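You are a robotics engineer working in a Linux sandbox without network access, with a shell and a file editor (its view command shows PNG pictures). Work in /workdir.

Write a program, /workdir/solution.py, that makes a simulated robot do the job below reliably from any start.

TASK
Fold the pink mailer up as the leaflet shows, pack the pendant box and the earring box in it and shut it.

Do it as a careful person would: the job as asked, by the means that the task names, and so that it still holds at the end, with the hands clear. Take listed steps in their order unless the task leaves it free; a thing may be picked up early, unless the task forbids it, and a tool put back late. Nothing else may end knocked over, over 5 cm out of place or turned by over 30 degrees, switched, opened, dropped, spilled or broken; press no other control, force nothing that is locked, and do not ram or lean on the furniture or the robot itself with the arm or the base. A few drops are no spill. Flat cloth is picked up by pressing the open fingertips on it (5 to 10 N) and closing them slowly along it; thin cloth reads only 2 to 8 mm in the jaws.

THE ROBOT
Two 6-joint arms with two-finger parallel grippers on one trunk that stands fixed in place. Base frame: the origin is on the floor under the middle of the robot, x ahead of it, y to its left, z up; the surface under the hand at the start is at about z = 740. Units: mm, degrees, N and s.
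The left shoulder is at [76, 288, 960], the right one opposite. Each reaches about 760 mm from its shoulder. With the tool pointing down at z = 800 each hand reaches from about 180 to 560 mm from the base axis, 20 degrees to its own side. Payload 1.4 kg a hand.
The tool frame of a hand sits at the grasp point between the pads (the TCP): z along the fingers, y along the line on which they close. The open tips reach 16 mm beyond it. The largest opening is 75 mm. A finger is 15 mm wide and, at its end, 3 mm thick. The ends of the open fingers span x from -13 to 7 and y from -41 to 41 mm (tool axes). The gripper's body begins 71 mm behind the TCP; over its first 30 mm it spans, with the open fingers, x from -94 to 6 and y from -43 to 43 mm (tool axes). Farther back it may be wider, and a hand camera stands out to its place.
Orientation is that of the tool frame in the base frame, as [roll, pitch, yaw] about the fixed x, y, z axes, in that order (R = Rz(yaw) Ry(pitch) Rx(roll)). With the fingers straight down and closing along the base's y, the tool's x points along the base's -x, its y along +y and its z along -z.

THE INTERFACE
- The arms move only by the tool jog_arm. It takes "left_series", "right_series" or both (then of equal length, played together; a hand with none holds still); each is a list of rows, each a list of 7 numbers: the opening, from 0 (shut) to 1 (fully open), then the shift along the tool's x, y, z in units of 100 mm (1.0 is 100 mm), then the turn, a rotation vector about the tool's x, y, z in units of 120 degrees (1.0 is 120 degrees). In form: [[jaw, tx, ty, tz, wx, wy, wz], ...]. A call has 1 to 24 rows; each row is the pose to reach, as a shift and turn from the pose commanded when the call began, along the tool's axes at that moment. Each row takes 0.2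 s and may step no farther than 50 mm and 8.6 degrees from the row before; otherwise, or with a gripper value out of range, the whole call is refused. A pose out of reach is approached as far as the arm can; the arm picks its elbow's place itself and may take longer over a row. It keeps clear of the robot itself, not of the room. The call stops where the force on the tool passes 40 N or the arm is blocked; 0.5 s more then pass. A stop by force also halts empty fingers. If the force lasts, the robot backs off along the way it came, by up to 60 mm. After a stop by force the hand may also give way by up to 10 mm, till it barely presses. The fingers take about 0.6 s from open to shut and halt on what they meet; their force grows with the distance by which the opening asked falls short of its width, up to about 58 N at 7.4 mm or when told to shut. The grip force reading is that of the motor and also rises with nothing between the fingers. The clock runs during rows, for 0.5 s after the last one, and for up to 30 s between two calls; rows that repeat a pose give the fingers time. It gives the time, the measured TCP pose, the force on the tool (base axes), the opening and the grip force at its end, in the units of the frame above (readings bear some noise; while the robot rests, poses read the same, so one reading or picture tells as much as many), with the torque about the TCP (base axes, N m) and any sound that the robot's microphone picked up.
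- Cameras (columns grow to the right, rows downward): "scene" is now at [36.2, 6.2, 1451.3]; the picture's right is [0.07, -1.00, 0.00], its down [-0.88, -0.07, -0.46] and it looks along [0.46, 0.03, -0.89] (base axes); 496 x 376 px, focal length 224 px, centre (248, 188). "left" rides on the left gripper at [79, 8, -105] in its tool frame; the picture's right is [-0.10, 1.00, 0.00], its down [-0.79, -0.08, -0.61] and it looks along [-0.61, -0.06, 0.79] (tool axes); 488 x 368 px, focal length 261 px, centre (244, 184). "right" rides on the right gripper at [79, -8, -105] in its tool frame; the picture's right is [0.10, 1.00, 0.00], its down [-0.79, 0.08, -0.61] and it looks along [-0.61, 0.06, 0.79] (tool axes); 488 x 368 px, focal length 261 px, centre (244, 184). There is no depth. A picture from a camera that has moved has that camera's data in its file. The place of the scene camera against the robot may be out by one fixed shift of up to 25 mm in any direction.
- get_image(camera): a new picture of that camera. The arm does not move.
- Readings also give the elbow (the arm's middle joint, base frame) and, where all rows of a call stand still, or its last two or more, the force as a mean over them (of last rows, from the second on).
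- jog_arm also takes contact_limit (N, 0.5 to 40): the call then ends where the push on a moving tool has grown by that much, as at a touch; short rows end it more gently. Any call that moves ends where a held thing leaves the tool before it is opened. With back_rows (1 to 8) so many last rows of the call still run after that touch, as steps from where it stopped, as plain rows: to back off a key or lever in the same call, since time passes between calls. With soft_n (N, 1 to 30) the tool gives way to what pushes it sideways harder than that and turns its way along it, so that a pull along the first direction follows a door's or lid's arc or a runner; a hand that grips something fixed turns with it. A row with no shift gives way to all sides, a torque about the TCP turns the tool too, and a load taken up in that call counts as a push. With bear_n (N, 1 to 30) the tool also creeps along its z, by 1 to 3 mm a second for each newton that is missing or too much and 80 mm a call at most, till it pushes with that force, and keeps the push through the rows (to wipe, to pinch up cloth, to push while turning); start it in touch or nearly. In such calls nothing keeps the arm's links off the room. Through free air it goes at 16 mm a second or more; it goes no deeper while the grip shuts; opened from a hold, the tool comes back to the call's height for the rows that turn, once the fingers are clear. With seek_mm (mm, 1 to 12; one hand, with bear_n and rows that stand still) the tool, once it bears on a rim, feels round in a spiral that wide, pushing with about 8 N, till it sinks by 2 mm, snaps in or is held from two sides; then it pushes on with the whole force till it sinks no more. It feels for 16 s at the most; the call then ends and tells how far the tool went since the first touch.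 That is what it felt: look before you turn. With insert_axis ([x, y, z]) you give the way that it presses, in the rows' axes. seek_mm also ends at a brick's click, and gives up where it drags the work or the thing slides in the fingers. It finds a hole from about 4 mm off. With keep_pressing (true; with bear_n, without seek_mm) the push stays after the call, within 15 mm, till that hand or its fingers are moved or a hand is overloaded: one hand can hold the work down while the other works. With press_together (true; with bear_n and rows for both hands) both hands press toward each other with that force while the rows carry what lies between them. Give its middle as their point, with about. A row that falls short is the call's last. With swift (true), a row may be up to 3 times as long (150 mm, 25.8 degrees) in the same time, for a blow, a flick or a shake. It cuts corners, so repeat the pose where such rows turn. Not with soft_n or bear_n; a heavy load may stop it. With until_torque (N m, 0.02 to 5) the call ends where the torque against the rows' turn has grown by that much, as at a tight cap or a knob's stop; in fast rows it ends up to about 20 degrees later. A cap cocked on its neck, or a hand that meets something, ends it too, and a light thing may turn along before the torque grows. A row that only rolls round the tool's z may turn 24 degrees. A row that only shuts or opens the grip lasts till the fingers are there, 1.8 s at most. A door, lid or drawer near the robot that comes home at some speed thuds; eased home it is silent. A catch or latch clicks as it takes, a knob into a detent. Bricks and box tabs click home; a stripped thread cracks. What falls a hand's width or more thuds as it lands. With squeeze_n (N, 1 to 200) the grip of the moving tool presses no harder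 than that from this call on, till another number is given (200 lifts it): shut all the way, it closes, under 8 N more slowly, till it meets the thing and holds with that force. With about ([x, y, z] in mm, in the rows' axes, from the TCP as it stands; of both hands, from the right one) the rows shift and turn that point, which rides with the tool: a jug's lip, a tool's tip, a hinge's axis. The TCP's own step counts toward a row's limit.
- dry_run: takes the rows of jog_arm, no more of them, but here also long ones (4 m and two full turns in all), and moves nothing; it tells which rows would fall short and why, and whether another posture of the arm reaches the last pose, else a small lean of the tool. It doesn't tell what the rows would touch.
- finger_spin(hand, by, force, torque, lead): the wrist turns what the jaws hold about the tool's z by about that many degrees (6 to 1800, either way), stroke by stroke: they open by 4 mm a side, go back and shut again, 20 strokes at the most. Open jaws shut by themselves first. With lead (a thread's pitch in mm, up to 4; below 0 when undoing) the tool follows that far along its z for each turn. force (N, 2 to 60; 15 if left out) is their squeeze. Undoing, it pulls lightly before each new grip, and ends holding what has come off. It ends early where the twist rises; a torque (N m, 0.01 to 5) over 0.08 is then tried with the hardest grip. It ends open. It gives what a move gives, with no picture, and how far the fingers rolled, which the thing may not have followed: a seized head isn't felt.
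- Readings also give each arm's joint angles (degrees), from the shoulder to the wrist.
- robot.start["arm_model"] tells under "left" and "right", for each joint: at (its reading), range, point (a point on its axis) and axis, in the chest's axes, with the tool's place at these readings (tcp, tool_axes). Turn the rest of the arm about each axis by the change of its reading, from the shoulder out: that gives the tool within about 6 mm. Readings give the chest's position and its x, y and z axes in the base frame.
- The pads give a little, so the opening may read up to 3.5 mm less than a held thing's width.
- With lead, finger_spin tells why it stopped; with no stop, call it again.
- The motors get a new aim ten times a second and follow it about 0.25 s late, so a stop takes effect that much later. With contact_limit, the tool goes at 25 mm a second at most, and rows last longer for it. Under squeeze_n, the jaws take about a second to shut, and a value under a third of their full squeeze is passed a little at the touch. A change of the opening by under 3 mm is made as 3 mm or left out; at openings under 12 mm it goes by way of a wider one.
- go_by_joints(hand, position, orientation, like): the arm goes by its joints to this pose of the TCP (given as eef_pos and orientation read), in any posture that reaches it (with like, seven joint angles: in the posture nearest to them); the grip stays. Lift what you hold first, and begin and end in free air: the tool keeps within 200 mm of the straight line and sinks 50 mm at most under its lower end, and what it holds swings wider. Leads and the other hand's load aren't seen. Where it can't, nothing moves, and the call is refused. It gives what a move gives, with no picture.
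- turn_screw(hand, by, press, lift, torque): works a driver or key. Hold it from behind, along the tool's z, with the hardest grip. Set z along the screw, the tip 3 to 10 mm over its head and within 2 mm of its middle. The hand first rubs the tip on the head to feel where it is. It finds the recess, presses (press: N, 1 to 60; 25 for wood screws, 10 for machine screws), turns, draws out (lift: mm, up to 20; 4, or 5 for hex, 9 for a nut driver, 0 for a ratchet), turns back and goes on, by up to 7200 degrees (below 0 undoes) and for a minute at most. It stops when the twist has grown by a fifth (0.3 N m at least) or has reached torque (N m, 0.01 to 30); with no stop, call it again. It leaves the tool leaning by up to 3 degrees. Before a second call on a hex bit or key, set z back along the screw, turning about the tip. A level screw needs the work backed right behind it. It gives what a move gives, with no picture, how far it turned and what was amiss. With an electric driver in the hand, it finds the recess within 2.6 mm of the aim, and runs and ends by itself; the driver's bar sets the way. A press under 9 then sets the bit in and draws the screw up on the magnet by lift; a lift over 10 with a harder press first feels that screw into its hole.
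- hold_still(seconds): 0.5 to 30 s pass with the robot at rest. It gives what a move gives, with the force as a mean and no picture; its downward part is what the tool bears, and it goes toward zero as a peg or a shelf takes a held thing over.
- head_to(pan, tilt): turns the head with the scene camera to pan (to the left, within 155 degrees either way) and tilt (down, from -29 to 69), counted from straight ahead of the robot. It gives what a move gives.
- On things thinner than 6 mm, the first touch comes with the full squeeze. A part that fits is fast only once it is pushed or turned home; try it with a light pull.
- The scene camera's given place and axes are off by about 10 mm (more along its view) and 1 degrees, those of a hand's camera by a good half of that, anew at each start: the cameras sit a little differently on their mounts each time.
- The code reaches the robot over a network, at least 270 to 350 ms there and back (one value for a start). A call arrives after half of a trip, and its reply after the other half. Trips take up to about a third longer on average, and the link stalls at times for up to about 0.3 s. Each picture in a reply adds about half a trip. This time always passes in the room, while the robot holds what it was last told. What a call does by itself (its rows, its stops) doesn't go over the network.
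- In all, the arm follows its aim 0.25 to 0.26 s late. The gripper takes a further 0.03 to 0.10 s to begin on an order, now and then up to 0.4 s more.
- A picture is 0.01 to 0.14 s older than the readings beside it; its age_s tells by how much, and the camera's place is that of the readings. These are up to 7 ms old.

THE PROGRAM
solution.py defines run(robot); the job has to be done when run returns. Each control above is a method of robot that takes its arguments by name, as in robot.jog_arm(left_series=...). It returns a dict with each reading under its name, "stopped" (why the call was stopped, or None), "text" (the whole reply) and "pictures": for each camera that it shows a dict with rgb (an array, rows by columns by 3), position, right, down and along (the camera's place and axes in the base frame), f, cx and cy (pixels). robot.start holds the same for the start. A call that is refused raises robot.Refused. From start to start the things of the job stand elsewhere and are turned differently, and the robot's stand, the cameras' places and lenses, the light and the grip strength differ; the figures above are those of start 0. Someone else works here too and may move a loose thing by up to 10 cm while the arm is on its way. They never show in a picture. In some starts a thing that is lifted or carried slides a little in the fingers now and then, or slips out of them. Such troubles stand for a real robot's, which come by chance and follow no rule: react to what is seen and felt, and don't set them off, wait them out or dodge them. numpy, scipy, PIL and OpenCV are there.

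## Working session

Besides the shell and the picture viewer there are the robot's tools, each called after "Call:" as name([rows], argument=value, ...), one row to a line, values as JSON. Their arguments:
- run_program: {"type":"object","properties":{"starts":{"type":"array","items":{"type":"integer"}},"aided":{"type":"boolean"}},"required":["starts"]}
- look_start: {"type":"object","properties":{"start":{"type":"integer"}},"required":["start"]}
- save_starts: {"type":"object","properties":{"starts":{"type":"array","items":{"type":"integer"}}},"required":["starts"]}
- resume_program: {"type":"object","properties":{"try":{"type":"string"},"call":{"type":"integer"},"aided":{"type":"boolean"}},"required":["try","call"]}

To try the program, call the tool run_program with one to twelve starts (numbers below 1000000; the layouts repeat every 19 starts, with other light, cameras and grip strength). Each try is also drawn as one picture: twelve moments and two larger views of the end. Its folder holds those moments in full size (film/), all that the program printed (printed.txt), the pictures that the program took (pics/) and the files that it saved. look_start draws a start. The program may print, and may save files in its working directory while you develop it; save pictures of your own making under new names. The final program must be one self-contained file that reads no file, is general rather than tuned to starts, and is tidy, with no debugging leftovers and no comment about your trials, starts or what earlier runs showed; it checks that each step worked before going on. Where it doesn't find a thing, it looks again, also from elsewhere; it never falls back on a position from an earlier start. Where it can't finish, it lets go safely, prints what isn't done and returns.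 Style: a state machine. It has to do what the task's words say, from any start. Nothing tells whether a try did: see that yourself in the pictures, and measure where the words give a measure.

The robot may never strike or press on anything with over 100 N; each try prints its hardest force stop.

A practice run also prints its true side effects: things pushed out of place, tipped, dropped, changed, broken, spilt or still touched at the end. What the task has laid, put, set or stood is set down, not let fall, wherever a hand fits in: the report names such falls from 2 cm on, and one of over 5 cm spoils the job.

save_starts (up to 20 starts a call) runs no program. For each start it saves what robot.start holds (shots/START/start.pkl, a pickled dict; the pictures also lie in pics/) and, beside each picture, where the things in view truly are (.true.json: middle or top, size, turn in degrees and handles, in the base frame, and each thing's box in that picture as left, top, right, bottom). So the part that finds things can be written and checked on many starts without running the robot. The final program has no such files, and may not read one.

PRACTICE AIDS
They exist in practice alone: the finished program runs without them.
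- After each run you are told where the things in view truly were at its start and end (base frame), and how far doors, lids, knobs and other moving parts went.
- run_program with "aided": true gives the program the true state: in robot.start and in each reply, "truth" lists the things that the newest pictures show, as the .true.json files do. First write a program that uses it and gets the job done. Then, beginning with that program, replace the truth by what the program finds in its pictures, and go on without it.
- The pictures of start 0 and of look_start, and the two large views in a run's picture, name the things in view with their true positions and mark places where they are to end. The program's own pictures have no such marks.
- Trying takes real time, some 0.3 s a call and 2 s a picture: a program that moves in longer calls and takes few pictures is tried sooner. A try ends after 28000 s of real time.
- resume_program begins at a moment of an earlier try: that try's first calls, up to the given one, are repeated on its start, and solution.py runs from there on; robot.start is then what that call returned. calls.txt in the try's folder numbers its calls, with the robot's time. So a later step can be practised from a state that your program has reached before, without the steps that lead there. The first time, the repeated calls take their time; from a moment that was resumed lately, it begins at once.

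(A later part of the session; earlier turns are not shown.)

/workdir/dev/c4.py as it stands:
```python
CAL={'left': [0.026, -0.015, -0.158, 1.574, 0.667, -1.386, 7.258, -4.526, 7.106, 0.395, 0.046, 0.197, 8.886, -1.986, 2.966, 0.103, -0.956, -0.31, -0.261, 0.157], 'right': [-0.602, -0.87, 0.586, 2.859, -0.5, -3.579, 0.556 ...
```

```bash
cd /workdir && ls && ls dev src && wc -l src/*.py dev/*.py && cat dev/x7.py
```

```text
__pycache__
dev
pics
runs
shots
solution.py
src
start0
v
dev:
bundle.py
c4.py
cal4.py
d1.py
dbg.py
design.py
e1.py
e2.py
e3.py
e4.py
e5.py
err.py
fake.py
fing.py
flatfit.py
harness.py
kin.py
last.sh
ld.py
lib0.py
lib1.py
lib2.py
mk.py
mk.sh
mont.py
o.sh
rect.py
runs
shots
t1.py
tab.py
top.py
top2.py
top3.py
trk.py
v
x1.py
x2.py
x3.py
x4.py
x5.py
x6.py
x7.py
xlib.py

src:
a_geom.py
b_arm.py
c_mailer.py
e_motion.py
f_strokes.py
    86 src/a_geom.py
   188 src/b_arm.py
   114 src/c_mailer.py
   193 src/e_motion.py
   244 src/f_strokes.py
    30 dev/bundle.py
     1 dev/c4.py
    18 dev/cal4.py
    16 dev/d1.py
    10 dev/dbg.py
    50 dev/design.py
    22 dev/e1.py
    28 dev/e2.py
    29 dev/e3.py
    41 dev/e4.py
    48 dev/e5.py
    30 dev/err.py
    22 dev/fake.py
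    14 dev/fing.py
    75 dev/flatfit.py
    89 dev/harness.py
    49 dev/kin.py
     9 dev/ld.py
    35 dev/lib0.py
    61 dev/lib1.py
   159 dev/lib2.py
     7 dev/mk.py
    13 dev/mont.py
    21 dev/rect.py
    12 dev/t1.py
     7 dev/tab.py
    17 dev/top.py
    17 dev/top2.py
    12 dev/top3.py
    14 dev/trk.py
    42 dev/x1.py
    64 dev/x2.py
   131 dev/x3.py
    16 dev/x4.py
    77 dev/x5.py
    90 dev/x6.py
    22 dev/x7.py
   202 dev/xlib.py
  2425 total
def body(s):
    go = [MARK in ('', FIRST)]
    def stage(name):
        if not go[0]: go[0] = name == MARK; return False
        if name == STOP: go[0] = False; globals()['MARK'] = 'never'
        return go[0]
    if stage('b3'):
        s.overfold(L, 'back wall', [(150, 60), (130, 45), (112, 35)] + [(109, 25)] * 4, ['lid', 'back wall', 'left lid wing', 'left back ear'], [(x, -143) for x in (-10, 10)]); s.mark('b3')
    if stage('clasp'):
        s.clasp(L); s.see({'front wall': 89}, (L, 'scene')); s.mark('clasp')
    if stage('ears'):
        s.ears(Rr); s.mark('ears')
    if stage('nudge'):
        assert min(s.mailer.folds[f'right {k} ear'] for k in ('front', 'back')) > 75
        s.nudge(Rr, 'back wall'); s.mark('nudge')
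    if stage('raise'):
        s.raise_wall(Rr); s.see({}, (Rr, 'scene')); s.mark('raise')
    if stage('roll'):
        assert s.mailer.folds['right outer wall'] > 25
        s.roll(Rr); s.mark('roll')
FIRST, STOP = 'f2', 'roll'
def run(robot): launch(robot, Z, body)
```

```bash
cd /workdir && cat dev/xlib.py && cat dev/harness.py && cat dev/mk.py
```

```text
class X(Strokes, Dev2):
    def lift(s, h, wing, edge, wall, force, squeeze, places, skews, twists, depth=25):
        k = SIDE[h]; options = []
        def folds(a): return {wing: 40, wall: a, **({'lid': 6 * min(1, a / 13)} if wall == 'back wall' else {})}
        def ride(aim, a, twist):
            r = s.riding(aim, wing, {wing: 40}, folds(a))
            return replace(r, jaw=0, axes=r.axes @ turn(twist * a / 90 * EY), force=force * s.mailer.folded(folds(a)).frames()[wing][0][:, 2])
        for skew, twist in itertools.product(skews, twists):
            aims = s.scoop(wing, edge, depth, 40, tool(180, 50, 90 * k) @ turn(skew * EY))
            options.append(aims + [ride(aims[-1], a, twist) for a in (13, 30, 50, 70, 96)])
        aims = s.best(h, options, [wing])
        card = np.concatenate([s.standing(s.mailer.folded({wall: a})) for a in (60, 98)])
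        hold = s.hold(OTHER[h], places, card, s.swept(h, aims[2::2]))
        s.slip_under(h, aims[:4]); s.grip(h, 0, squeeze); s.look_held(h)
        s.move(step=10, **{h: aims[4:7]}); s.show(h); s.peek(h, 'scene')
        s.move(step=10, **{h: aims[7:]}); s.show(h); s.peek(h, 'scene')
        rest = replace(aims[6], force=(0, 0, 0))
        s.move(**{h: [replace(aims[7], force=(0, 0, 0)), rest]}); s.move(least=3, **{h: [replace(rest, jaw=40), rest.drawn_back(50, jaw=40)]})
        s.let_go(OTHER[h], hold)
    def clasp(s, h):
        k = SIDE[h]; options = []; up = s.mailer.folded({'front wall': 90})
        for y, lean, cam in itertools.product((25, 35, 45), (0, 10, 20, 30, 40), (90, -90)):
            axes = turn(-3 * EY) @ tool(cam, lean, 90 * k); way = np.sign(axes[0, 1]); tip = corner(axes, -EZ) * EX
            options.append([Aim(vec(x, k * y, CARD), axes, jaw, point=tip + way * jaw / 2 * EY) for x, jaw in ((-48, 66), (-51, 3))])
        others = balls(s.mailer.world(sheet(vec(-100, 0, 60), 200 * EX, 200 * EZ, 20)), -10)
        wide, shut = s.best(h, options, ['front wall'], others)
        s.travel(h, wide.moved(70 * EZ)); s.move(**{h: [wide.moved(5 * EZ)]}); s.settle(h, 2)
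        s.move(least=3, **{h: [replace(wide, force=-4 * EZ)]}); s.show(h)
        s.move(step=2.5, **{h: [replace(shut, force=-4 * EZ)]}); s.grip(h, 0, 40); s.show(h)
        s.move(least=3, **{h: [replace(shut, jaw=0, force=-16 * EZ)]}); s.show(h)
    def now(s, h):
        tip, axes = s.arms[h].tip(s.arms[h].target)
        return Aim(s.mailer.local(tip), s.mailer.axes.T @ axes, s.arms[h].jaw)
    def drag(s, h, x, y, yaw):
        aim = s.now(h); off = s.where(h) - aim.place; start = s.mailer; aim = aim.moved(off * [1, 1, 0])
        s.move(least=2, **{h: [replace(aim, force=-2 * EZ)]})
        s.move(step=10, **{h: [s.carried(replace(aim, force=-2 * EZ), Mailer(*p)) for p in np.linspace([start.x, start.y, start.yaw], [x, y, yaw], 5)[1:]]})
        s.mailer = Mailer(x, y, yaw, start.folds); s.move(least=3, **{h: [replace(aim, force=-16 * EZ)]}); s.show(h)
    def on(s, h, x, front, o, phi, r, out, jaw, force, finger):
        k = SIDE[h]; names = [f'{h} {n}' for n in ('outer wall', 'wall top', 'inner wall')]
        axes, shift = s.mailer.folded(dict(zip(names, (o, phi / 2, phi / 2)))).frames()[names[2]]
        return Aim(shift + axes @ vec(x, k * (INNER_HINGE + r), 0), turn(-k * out * EX) @ tool(180, front, 180), jaw, force * axes[:, 2], vec(2, finger * k * jaw / 2, 0))
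    def raise_wall(s, h):
        k = SIDE[h]; names = [f'{h} {n}' for n in ('outer wall', 'wall top', 'inner wall')]; options = []
        for x, front in itertools.product((-10, 0), (20, 26, 32, 38)):
            aims = s.scoop(names[2], (x, k * WALL_END), 20, 20, tool(180, 52, 90 * k))[:2]
            aims += [s.on(h, x, front * sh, o, phi, 44, out, 26, .8, 1) for o, phi, out, sh in ((0, 18, 52, 0), (12, 22, 52, 0), (30, 24, 50, .3), (50, 24, 44, .6), (70, 24, 36, 1), (90, 26, 30, 1), (90, 55, 26, 1))]
            options.append(aims)
        o = s.arms[OTHER[h]]
        aims = s.best(h, options, names + [f'{h} front ear', f'{h} back ear'], o.outline(o.q, 0))
        s.slip_under(h, aims[:4]); s.look_held(h)
        s.move(step=10, **{h: aims[4:]}); s.look_held(h)
        s.move(step=12, **{h: [replace(a, force=0 * EZ) for a in (aims[-2], aims[-3], aims[-3].drawn_back(45))]})
    def roll(s, h):
        k = SIDE[h]; names = [f'{h} {n}' for n in ('outer wall', 'wall top', 'inner wall')]; options = []
        o0, phi0 = s.mailer.folds[names[0]], s.mailer.folds[names[1]] + s.mailer.folds[names[2]]
        for x, front in itertools.product((-10, 0, 8), (30, 36, 42)):
            aims = [s.on(h, x, front, o, phi, 42, out, 74, f, -1) for o, phi, out, f in ((o0 - 12, phi0, 20, 0), (o0 + 10, phi0, 20, .8), (90, phi0 + 12, 15, 1), (90, 65, 8, 1.7), (90, 90, 0, 2), (90, 112, 0, 2), (90, 135, 0, 2))]
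            aims += [Aim(vec(x, k * 84.5, 32), tool(180, front, 180), 70, point=vec(2, 0, 0))]
            options.append(aims)
        o = s.arms[OTHER[h]]
        aims = s.best(h, options, names + [f'{h} front ear', f'{h} back ear'], o.outline(o.q, 0))
        s.travel(h, aims[0]); s.move(step=8, **{h: aims[1:5]}); s.look_held(h)
        s.move(step=6, **{h: aims[5:]}); s.look_held(h)
        s.grip(h, 0, 16); s.look_held(h)
        s.mailer = s.mailer.folded(dict.fromkeys(names, 90))
    def both_ears(s, h):
        k = SIDE[h]; o = s.arms[OTHER[h]]; options = []; b0 = s.mailer.folds['back wall']; keep = s.mailer
        def top(name, wall, angle, r):
            hgt = np.interp(r, [0, 25.6, 50.3], [115.2, 113.6, 99.3]) * (1 if 'back' in name else -1)
            return keep.folded({wall: angle, name: 90}).place(name, (hgt, k * (EAR_HINGE + r), 1.5))
        def aim(b, rf, rb, lean, **kw):
            f, p = top(f'{h} front ear', 'front wall', 92, rf), top(f'{h} back ear', 'back wall', b, rb); d = p - f
            return Aim((f + p) / 2, turn(-atan2(d[2], d[0]) * EY) @ tool(90 * k, lean, 90 * k), norm(d) - 4, point=vec(6, 0, -13), **kw)
        for rf, rb, lean in itertools.product((10, 20, 30, 40), (30, 36), (50, 56, 62)):
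            options.append([aim(b0, rf, rb, lean), aim(85, rf, rb, lean), aim(93, rf, rb, lean)])
        s.mailer = keep.folded({'back wall': 92})
        aims = s.best(h, options, [f'{h} front ear', f'{h} back ear', 'front wall'], o.outline(o.q, 0)); s.mailer = keep
        print([a.jaw for a in aims])
        s.travel(h, aims[0].moved(25 * EZ)); s.move(**{h: [aims[0].moved(5 * EZ)]}); s.settle(h, 1.5)
        s.move(least=3, **{h: [replace(aims[0], force=-7 * EZ)]}); s.look_held(h)
        s.move(step=1.5, **{h: [replace(a, force=-10 * EZ) for a in aims[1:]]}); s.look_held(h)
        s.move(least=3, **{h: [replace(aims[-1], force=-18 * EZ)]}); s.look_held(h)
    def push(s, h, marks, aims, rest, more=()):
        s.travel(h, aims[0]); s.settle(h, 2.5)
        s.move(step=7, **{h: aims[1:]}); s.show(h); s.peek(h, 'scene', tag='held')
        for f in more:
            s.move(least=3, **{h: [replace(aims[-1], force=f * marks[-1].way)]}); s.show(h); s.peek(h, 'scene', tag=f'held {f}')
        s.move(step=14, **{h: [replace(a, force=(0, 0, 0)) for a in aims[-2:rest:-1]] + [aims[rest].moved(-8 * marks[rest].way, force=(0, 0, 0))]})
class Y(X):
    def overfold(s, h, name, points, touched, holds, last=168, then=None, bend=False):
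        b = s.mailer.folds[name]; keep = s.mailer
        wall = lambda a: np.interp(a, [130, 150, 165], [140, 850, 1050])
        marks = [s.mark_on(name, a, p, wall(a)) for a, p in zip((b, *np.linspace(b + 15, 130, 3), 145, 158, last), points)]
        ears = {f'{k} {name.split()[0]} ear': -70 for k in SIDE}; after = {'lid': -20} if bend else {}
        if bend: marks[-2:] = [replace(m, mailer=m.mailer.folded({'lid': a})) for m, a in zip(marks[-2:], (-20, -36))]
        s.mailer = keep.folded({**dict.fromkeys(ears, -42), **after})
        out = [s.mark_on(name, a, p, 0) for a, p in zip((135, 112, 100), points[2::-1])]; out[-1] = out[-1].ahead(25); s.mailer = keep
        marks[0] = marks[0].ahead(); aims = s.plan(h, marks + out, touched); aims, out = aims[:-3], aims[-3:]
        hold = s.hold(OTHER[h], holds, np.concatenate([s.standing(m.mailer) for m in marks]), s.swept(h, aims))
        s.travel(h, aims[0]); s.settle(h, 2.5)
        s.move(step=7, **{h: aims[1:-1]}); s.move(step=4, **{h: aims[-1:]}); s.show(h); s.peek(h, 'scene', tag='held')
        if not bend:
            s.move(step=8, **{h: [replace(aims[-4], force=2 * marks[-4].way)]}); s.peek(h, tag='back')
            s.move(step=5, **{h: aims[-3:]}); s.show(h); s.peek(h, tag='held')
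            s.move(least=3, **{h: [aims[-1].moved(8 * EX)]}); s.show(h); s.peek(h, tag='held')
            s.move(least=3, **{h: [aims[-1].moved(-12 * EX)]}); s.show(h); s.peek(h, tag='held')
        if then:
            s.let_go(OTHER[h], hold); s.mailer = keep.folded({name: 162, **ears}); then(OTHER[h])
        s.move(step=12, **{h: [replace(aims[-2], force=0 * EZ)] + out})
        s.mailer = s.mailer.folded({name: 98, **dict.fromkeys(ears, -40)}); s.park(h); s.see(cams=('scene', h))
        if not then: s.let_go(OTHER[h], hold)
        s.park(OTHER[h]); s.see(cams=('scene', h))
    def inner_mark(s, name, angle, point, moment, panel=None):
        m = s.mark_on(name, angle, point, moment, panel); r = (vec(*point, 0) - PANELS[name].hinge) @ PANELS[name].outward
        return replace(m, place=m.place + CARD * m.way, way=-m.way, force=np.clip((s.mailer.folds[name] - angle) / ELASTIC, 0, 1) * moment / r)
    def lid_back(s, h):
        k = SIDE[h]; o = s.arms[OTHER[h]]; wing = f'{h} lid wing'; keep = s.mailer; w0 = keep.folds[wing]
        first = replace(s.inner_mark(wing, w0, (185, k * 122), 0).ahead(8), slack=20)
        marks = [replace(first, place=first.place + 30 * k * EY, gap=0), first, replace(s.inner_mark(wing, -25, (185, k * 105), 50), slack=15)]
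        s.mailer = keep.folded({wing: -55}); marks += [s.inner_mark('lid', a, (188, k * 73), 120) for a in (-3, -15, -30, -45)]; s.mailer = keep
        aims = s.plan(h, marks, [wing, 'lid'], o.outline(o.q, 0))
        s.travel(h, aims[0]); s.settle(h, 2.5); s.move(step=8, **{h: aims[1:]}); s.show(h); s.peek('scene', tag='held')
        s.move(step=12, **{h: [replace(a, force=0 * EZ) for a in aims[-2:-4:-1]] + [aims[-3].moved(80 * k * EY + 10 * EZ, force=0 * EZ)]})
        s.mailer = s.mailer.folded({'lid': -22, wing: -20}); s.park(h)
    def lift_front(s, h):
        k = SIDE[h]; options = []; ear, wall = f'{h} front ear', 'front wall'; force = 4
        def ride(aim, a, e, twist):
            r = s.riding(aim, ear, {ear: 40}, {ear: e, wall: a})
            frames = s.mailer.folded({ear: e, wall: a}).frames()
            return replace(r, jaw=0, axes=r.axes @ turn(twist * a / 90 * EY), force=np.interp(e, [0, 40], [2.5, force]) * frames[ear][0][:, 2])
        for skew, twist in itertools.product((-30, -15, 0, 15), (0, -15, -30, -45, -60)):
            aims = s.scoop(ear, (-104, k * 130), 35, 40, tool(180, 50, 90 * k) @ turn(skew * EY))
            options.append(aims + [ride(aims[-1], a, e, twist) for a, e in ((13, 40), (30, 38), (50, 28), (70, 16), (90, 4), (93, -8), (94, -20))])
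        aims = s.best(h, options, [ear])
        card = np.concatenate([s.standing(s.mailer.folded({wall: a})) for a in (60, 98)])
        hold = s.hold(OTHER[h], [(-20, -k * y) for y in (30, 55)], card, s.swept(h, aims[2::2]))
        s.slip_under(h, aims[:4]); s.grip(h, 0, 20); s.look_held(h)
        s.move(step=10, **{h: aims[4:9]}); s.show(h); s.peek(h, 'scene')
        s.move(step=10, **{h: aims[9:]}); s.show(h); s.peek(h, 'scene')
        rest = replace(ride(aims[3], 55, 0, 0), axes=aims[-1].axes, force=0 * EZ)
        s.move(**{h: [rest]}); s.move(least=3, **{h: [replace(rest, jaw=40), rest.drawn_back(50, jaw=40)]})
        s.let_go(OTHER[h], hold)
class Z(Y):
    def insist(s, h, aim, way, within=4, most=6):
        extra = 0
        for _ in range(3):
            miss = (aim.place - s.where(h, aim.point)) @ way
            if miss < within or extra >= most: break
            extra = min(most, extra + .2 * miss)
            s.move(least=4, **{h: [replace(aim, force=aim.force + extra * way)]}); s.show(h)
    def stroke(s, h, marks, touched):
        o = s.arms[OTHER[h]]
        return s.plan(h, marks, touched, o.outline(o.q, o.jaw))
    def overfold(s, h, name, points, touched, holds, then=None):
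        b = s.mailer.folds[name]; keep = s.mailer
        wall = lambda a: np.interp(a, [130, 150, 165], [140, 800, 950])
        marks = [s.mark_on(name, a, p, wall(a)) for a, p in zip((b, *np.linspace(b + 15, 130, 3), 145, 158, 168), points)]
        ears = {f'{k} {name.split()[0]} ear': -70 for k in SIDE}; after = {'lid': -28} if then else {}
        marks[-1] = replace(marks[-1], mailer=marks[-1].mailer.folded({}))
        s.mailer = keep.folded({**dict.fromkeys(ears, -42), **after})
        out = [s.mark_on(name, a, p, 0) for a, p in zip((135, 112, 100), points[3:0:-1])]; out[-1] = out[-1].ahead(25); s.mailer = keep
        marks[0] = marks[0].ahead(); aims = s.plan(h, marks + out, touched); aims, out = aims[:-3], aims[-3:]
        hold = s.hold(OTHER[h], holds, np.concatenate([s.standing(m.mailer) for m in marks]), s.swept(h, aims))
        s.travel(h, aims[0]); s.settle(h, 2.5)
        s.move(step=7, **{h: aims[1:-2]})
        for k in range(3):
            s.move(step=5, **{h: [aims[-2], aims[-1].moved(5 * marks[-1].mailer.frames()[name][0] @ PANELS[name].outward)]}); s.show(h); s.peek(h, tag='held')
            if (aims[-1].place - s.where(h, aims[-1].point))[2] > -5 or k == 2: break
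            s.move(step=8, **{h: [replace(aims[-4], force=2 * marks[-4].way)]})
        if then:
            s.move(least=2, **{h: [replace(aims[-1], force=12 * marks[-1].way)]})
            s.let_go(OTHER[h], hold); s.mailer = keep.folded({name: 160, **ears}); then(OTHER[h])
        s.move(step=12, **{h: [replace(aims[-2], force=0 * EZ)] + out})
        s.mailer = s.mailer.folded({name: 98, **dict.fromkeys(ears, -40)}); s.park(h); s.see(cams=('scene', h))
        if not then: s.let_go(OTHER[h], hold)
        s.park(OTHER[h]); s.see(cams=('scene', h))
    def lid_back(s, h):
        k = SIDE[h]; wing = f'{h} lid wing'; keep = s.mailer; w0 = keep.folds[wing]
        first = replace(s.inner_mark(wing, w0, (185, k * 122), 0).ahead(8), slack=20)
        marks = [replace(first, place=first.place + 30 * k * EY, gap=0), first, replace(s.inner_mark(wing, -25, (185, k * 105), 50), slack=15)]
        s.mailer = keep.folded({wing: -55}); marks += [s.inner_mark('lid', a, (188, k * 73), 220) for a in (-3, -18, -34, -50)]; s.mailer = keep
        aims = s.stroke(h, marks, [wing, 'lid'])
        s.travel(h, aims[0]); s.settle(h, 2.5); s.move(step=8, **{h: aims[1:]}); s.show(h); s.insist(h, aims[-1], marks[-1].way); s.peek('scene', tag='held')
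        s.move(step=12, **{h: [replace(a, force=0 * EZ) for a in aims[-2:-4:-1]] + [aims[-3].moved(80 * k * EY + 10 * EZ, force=0 * EZ)]})
        s.mailer = s.mailer.folded({'lid': -22, wing: -20}); s.park(h)
    def pin(s, h, places, others=None):
        options = [[Aim(vec(*p, CARD), axes, 0, -20 * EZ, corner(axes, -EZ))] for p in places for axes in POSES[::2] if axes[2, 2] < -.7]
        return s.hold(h, replace(s.best(h, options, others=others)[0], force=0 * EZ), 20)
    def ears(s, h):
        k = SIDE[h]
        for n, x in ((f'{h} back ear', 75), (f'{h} front ear', -82)):
            b = s.mailer.folds[n]
            marks = [s.mark_on(n, a, (x, k * 124), 45) for a in (b, *np.linspace(b + 15, 166, 11))]
            marks[0] = marks[0].ahead(); aims = s.stroke(h, marks, [n])
            s.push(h, marks, aims, -6); s.see({n: 85}, (h, 'scene'))
    def nudge(s, h, name):
        k = SIDE[h]; b = min(s.mailer.folds[name], 88); p = (104 * PANELS[name].outward[0], k * 62)
        marks = [s.mark_on(name, b, p, 0).ahead(12), replace(s.mark_on(name, 94, p, 0), force=1.5)]
        aims = s.stroke(h, marks, [name, f'{h} {name.split()[0]} ear'])
        s.travel(h, aims[0]); s.settle(h, 2.5); s.move(step=5, **{h: aims[1:]}); s.look_held(h)
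        s.move(**{h: aims[:1]}); s.see({name: 92}, ('scene', h))
import pickle, base64, builtins, time, traceback
np.set_printoptions(precision=1, suppress=True, linewidth=200)
_out = None
def print(*a):
    global _out
    _out = _out or open('out.txt', 'w')
    _out.write(' '.join(' '.join(str(x) for x in a).replace('[ ', '[').split()) + '\n'); _out.flush()
def short(n): return ''.join(w[0] for w in n.replace('lid wing', 'wing').replace('lid','Lid').split())
class Proxy:
    def __init__(s, robot, calls): s.r, s.n, s.start, s.Refused, s.last, s.log, s.job, s.truth = robot, calls, robot.start, robot.Refused, robot.start, [], None, robot.start.get('truth')
    def __getattr__(s, name):
        def call(**k):
            r = getattr(s.r, name)(**k); s.n += 1
            if name == 'get_image':
                s.truth = r.get('truth'); p = dict(r['pictures'][k['camera']]); p['rgb'] = cv2.imencode('.png', p['rgb'])[1]
                s.log.append((s.n, k['camera'], p, {h: (a.q, a.opening, a.errors) for h, a in s.job.arms.items()}, s.truth, s.job.mailer and (s.job.mailer.x, s.job.mailer.y, s.job.mailer.yaw, dict(s.job.mailer.folds))))
            elif name != 'dry_run':
                s.last = r
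                tx = [l for l in r['text'].split('\n') if l.split(':')[0] not in r and not l.startswith('stops so') and 'allow a turn' not in l and l.strip()]
                tx += [l for l in r['text'].split('\n') if 'short' in l]
                if tx or r['stopped'] or r.get('sound'): print('  TEXT', s.n, r['stopped'], r.get('sound'), tx)
            return r
        return call
def true_mailer(truth, old):
    T = {t['name'].replace('pink mailer ', ''): t for t in truth}
    m = (old or Mailer(400, 100, 0)).folded({k: t['now'] for k, t in T.items() if 'now' in t})
    A, Bw = [], []
    MID = {'front wall': (-85.4, 0), 'back wall': (85.6, 0), 'lid': (169.6, 0), 'tuck flap': (251.5, 0)}
    for h, s in SIDE.items(): MID.update({h + ' front ear': (-84.1, s * 108.7), h + ' back ear': (84.1, s * 108.7), h + ' outer wall': (0, s * 119.8), h + ' wall top': (0, s * 154.7), h + ' inner wall': (0, s * 189.1)})
    for k, t in T.items():
        if k == 'pink mailer': A += [np.zeros(3)]; Bw += [t['centre']]
        elif k in MID and all(n in T or n == 'base' for n in (PANELS[k].parent, PANELS[PANELS[k].parent].parent or 'base')): A += [m.place(k, (*MID[k], 1.5))]; Bw += [t['centre']]
    if len(A) < 3: return m, T
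    A, Bw = np.array(A)[:, :2], np.array(Bw)[:, :2]; a, b = A - A.mean(0), Bw - Bw.mean(0)
    yaw = atan2((a[:, 0] * b[:, 1] - a[:, 1] * b[:, 0]).sum(), (a * b).sum()); c = Bw.mean(0) - turn(yaw * EZ)[:2, :2] @ A.mean(0)
    return replace(m, x=c[0], y=c[1], yaw=yaw), T
def brief(m): return f'{m.x:.1f} {m.y:.1f} {m.yaw:.1f} ' + ' '.join(f'{short(k)}={v:.0f}' for k, v in m.folds.items() if abs(v) > 1.5)
class Dev:
    def peek(s, *cams, keep=True, tag=''):
        truth = []
        for c in cams or ('scene',): s.robot.get_image(camera=c); truth += s.robot.truth or []
        if not truth: return
        m, s.T = true_mailer(truth, s.mailer); p = s.T.get('pink mailer', {})
        print(f'#{s.robot.n} {tag} true', brief(m), f"tilt {p.get('tilt')} z {p['centre'][2]}" if p.get('tilt') else '')
        if not keep: s.mailer = m
        return m
    def show(s, *hands):
        for h in hands:
            a = s.arms[h]; M = s.mailer.axes; c = Chain(h, a.q); tau = (a.command - a.q - PLAY * a.drift - a.trim) * STIFFNESS; w = 1 / (PLAY * STIFFNESS)
            J = np.array([c.torques(c.tcp + c.axes @ TIP, e) for e in np.eye(3)]).T
            print(f'   {s.robot.n}', h[0], 'at', s.where(h), 'err', (a.tip()[0] - a.tip(a.target)[0]) @ M, 'load', np.linalg.lstsq(J * w[:, None], tau * w, rcond=None)[0] @ M, 'op', a.opening, 'ft', np.array(s.robot.last[h + '_ft_force']).round())
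    def mark(s, name):
        d = {k: v for k, v in s.__dict__.items() if k not in ('robot', 'arms', 'mailer')}
        d['_arms'] = {h: a.__dict__ for h, a in s.arms.items()}; d['_mailer'] = s.mailer and s.mailer.__dict__; d['_n'] = s.robot.n
        pickle.dump(d, open(f'mark_{name}.pkl', 'wb')); print(f'== mark {name} call {s.robot.n} t={s.robot.last["time"]:.0f}')
def launch(robot, cls, body):
    d = pickle.loads(base64.b64decode(STATE)) if STATE else None
    p = Proxy(robot, d['_n'] if d else 0)
    if d:
        job = cls.__new__(cls); job.robot = p; job.arms = {}
        for h, v in d.pop('_arms').items(): job.arms[h] = Arm.__new__(Arm); job.arms[h].__dict__.update(v)
        m = d.pop('_mailer'); job.mailer = m and Mailer(**m); job.__dict__.update(d)
    else: job = cls(p)
    p.job = job
    try: body(job)
    except Exception:
        print(traceback.format_exc()[-900:]); builtins.print('FAILED', traceback.format_exc()[-300:])
    finally: pickle.dump(p.log, open('log.pkl', 'wb'))
def describe(R):
    lean = np.degrees(np.arccos(np.clip(-R[2, 2], -1, 1))); toward = atan2(-R[1, 2], -R[0, 2]) % 360
    x = turn(-lean * heading(toward + 90)) @ R[:, 0]
    return f'c{atan2(x[1], x[0]) % 360:.0f} l{lean:.0f} t{toward:.0f}'
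class Dev2(Dev):
    def note(s, hand, cost, aims, back=()):
        a, o = s.arms[hand], s.arms[OTHER[hand]]; Q = np.array([s.posture(hand, m) for m in aims]); J = np.array([m.jaw for m in aims]); d = [describe(m.axes) for m in aims]
        def low(v): return f'{v.min():.0f}@{v.argmin()}'
        print('plan', hand[0], 'cost', np.round(np.sum(cost), 1), *[x for i, x in enumerate(d) if i == 0 or x != d[i - 1] and (i % 2 == 0 or i == len(d) - 1)], '| jm', low(joint_margin(Q)), 'table', low(a.headroom(Q, J.max())[1]), 'body', low(np.min(a.clearance(Q, J, np.concatenate([ROBOT_BODY, *s.things.values()])), 0)),
              'card', low(a.clearance(Q, J, s.mailer.outline())[1]), 'arm', low(np.min(a.clearance(Q, J, o.outline(o.q, o.jaw)), 0)), *(['back', np.round(back).astype(int)] if len(back) else [aims[0].place]))
    def explain(s, h, options):
        for aims in options[:16]:
            Q = np.array([s.posture(h, m) for m in aims]); jm = joint_margin(Q); k = jm.argmin(); print('  opt', jm.astype(int), Q[k].astype(int), describe(aims[k].axes))
    def look_held(s, h): s.show(h); s.peek(h, tag='held')
    def see(s, expect={}, cams=('scene',), tag=''):
        s.mailer = s.mailer.folded(expect); s.peek(*cams, keep=False, tag=tag)
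    def begin(s):
        for h in SIDE: s.arms[h].errors = np.array(CAL[h]); s.arms[h].errors[14] -= 1.2 * SIDE[h]
        s.peek('scene', keep=False)
FAKE = False
L, Rr = 'left', 'right'
"""mk.py experiment [run mark]: builds solution.py; with a mark, for resuming."""
import sys,glob,base64,pickle,os
os.chdir('/workdir')
src=''.join(open(f).read() for f in sorted(glob.glob('src/[a-y]_*.py'))); state=''; mark=''
if len(sys.argv)>2:
    run=glob.glob(f'runs/{int(sys.argv[2]):03d}_*')[0]; mark=sys.argv[3]; b=open(f'{run}/mark_{mark}.pkl','rb').read(); state=base64.b64encode(b).decode(); print('resume',os.path.basename(run),'call',pickle.loads(b)['_n'])
open('solution.py','w').write(src+f'STATE={state!r}\nMARK={mark!r}\n'+open('dev/c4.py').read()+open('dev/harness.py').read()+open('dev/xlib.py').read()+open(f'dev/{sys.argv[1]}.py').read())
```

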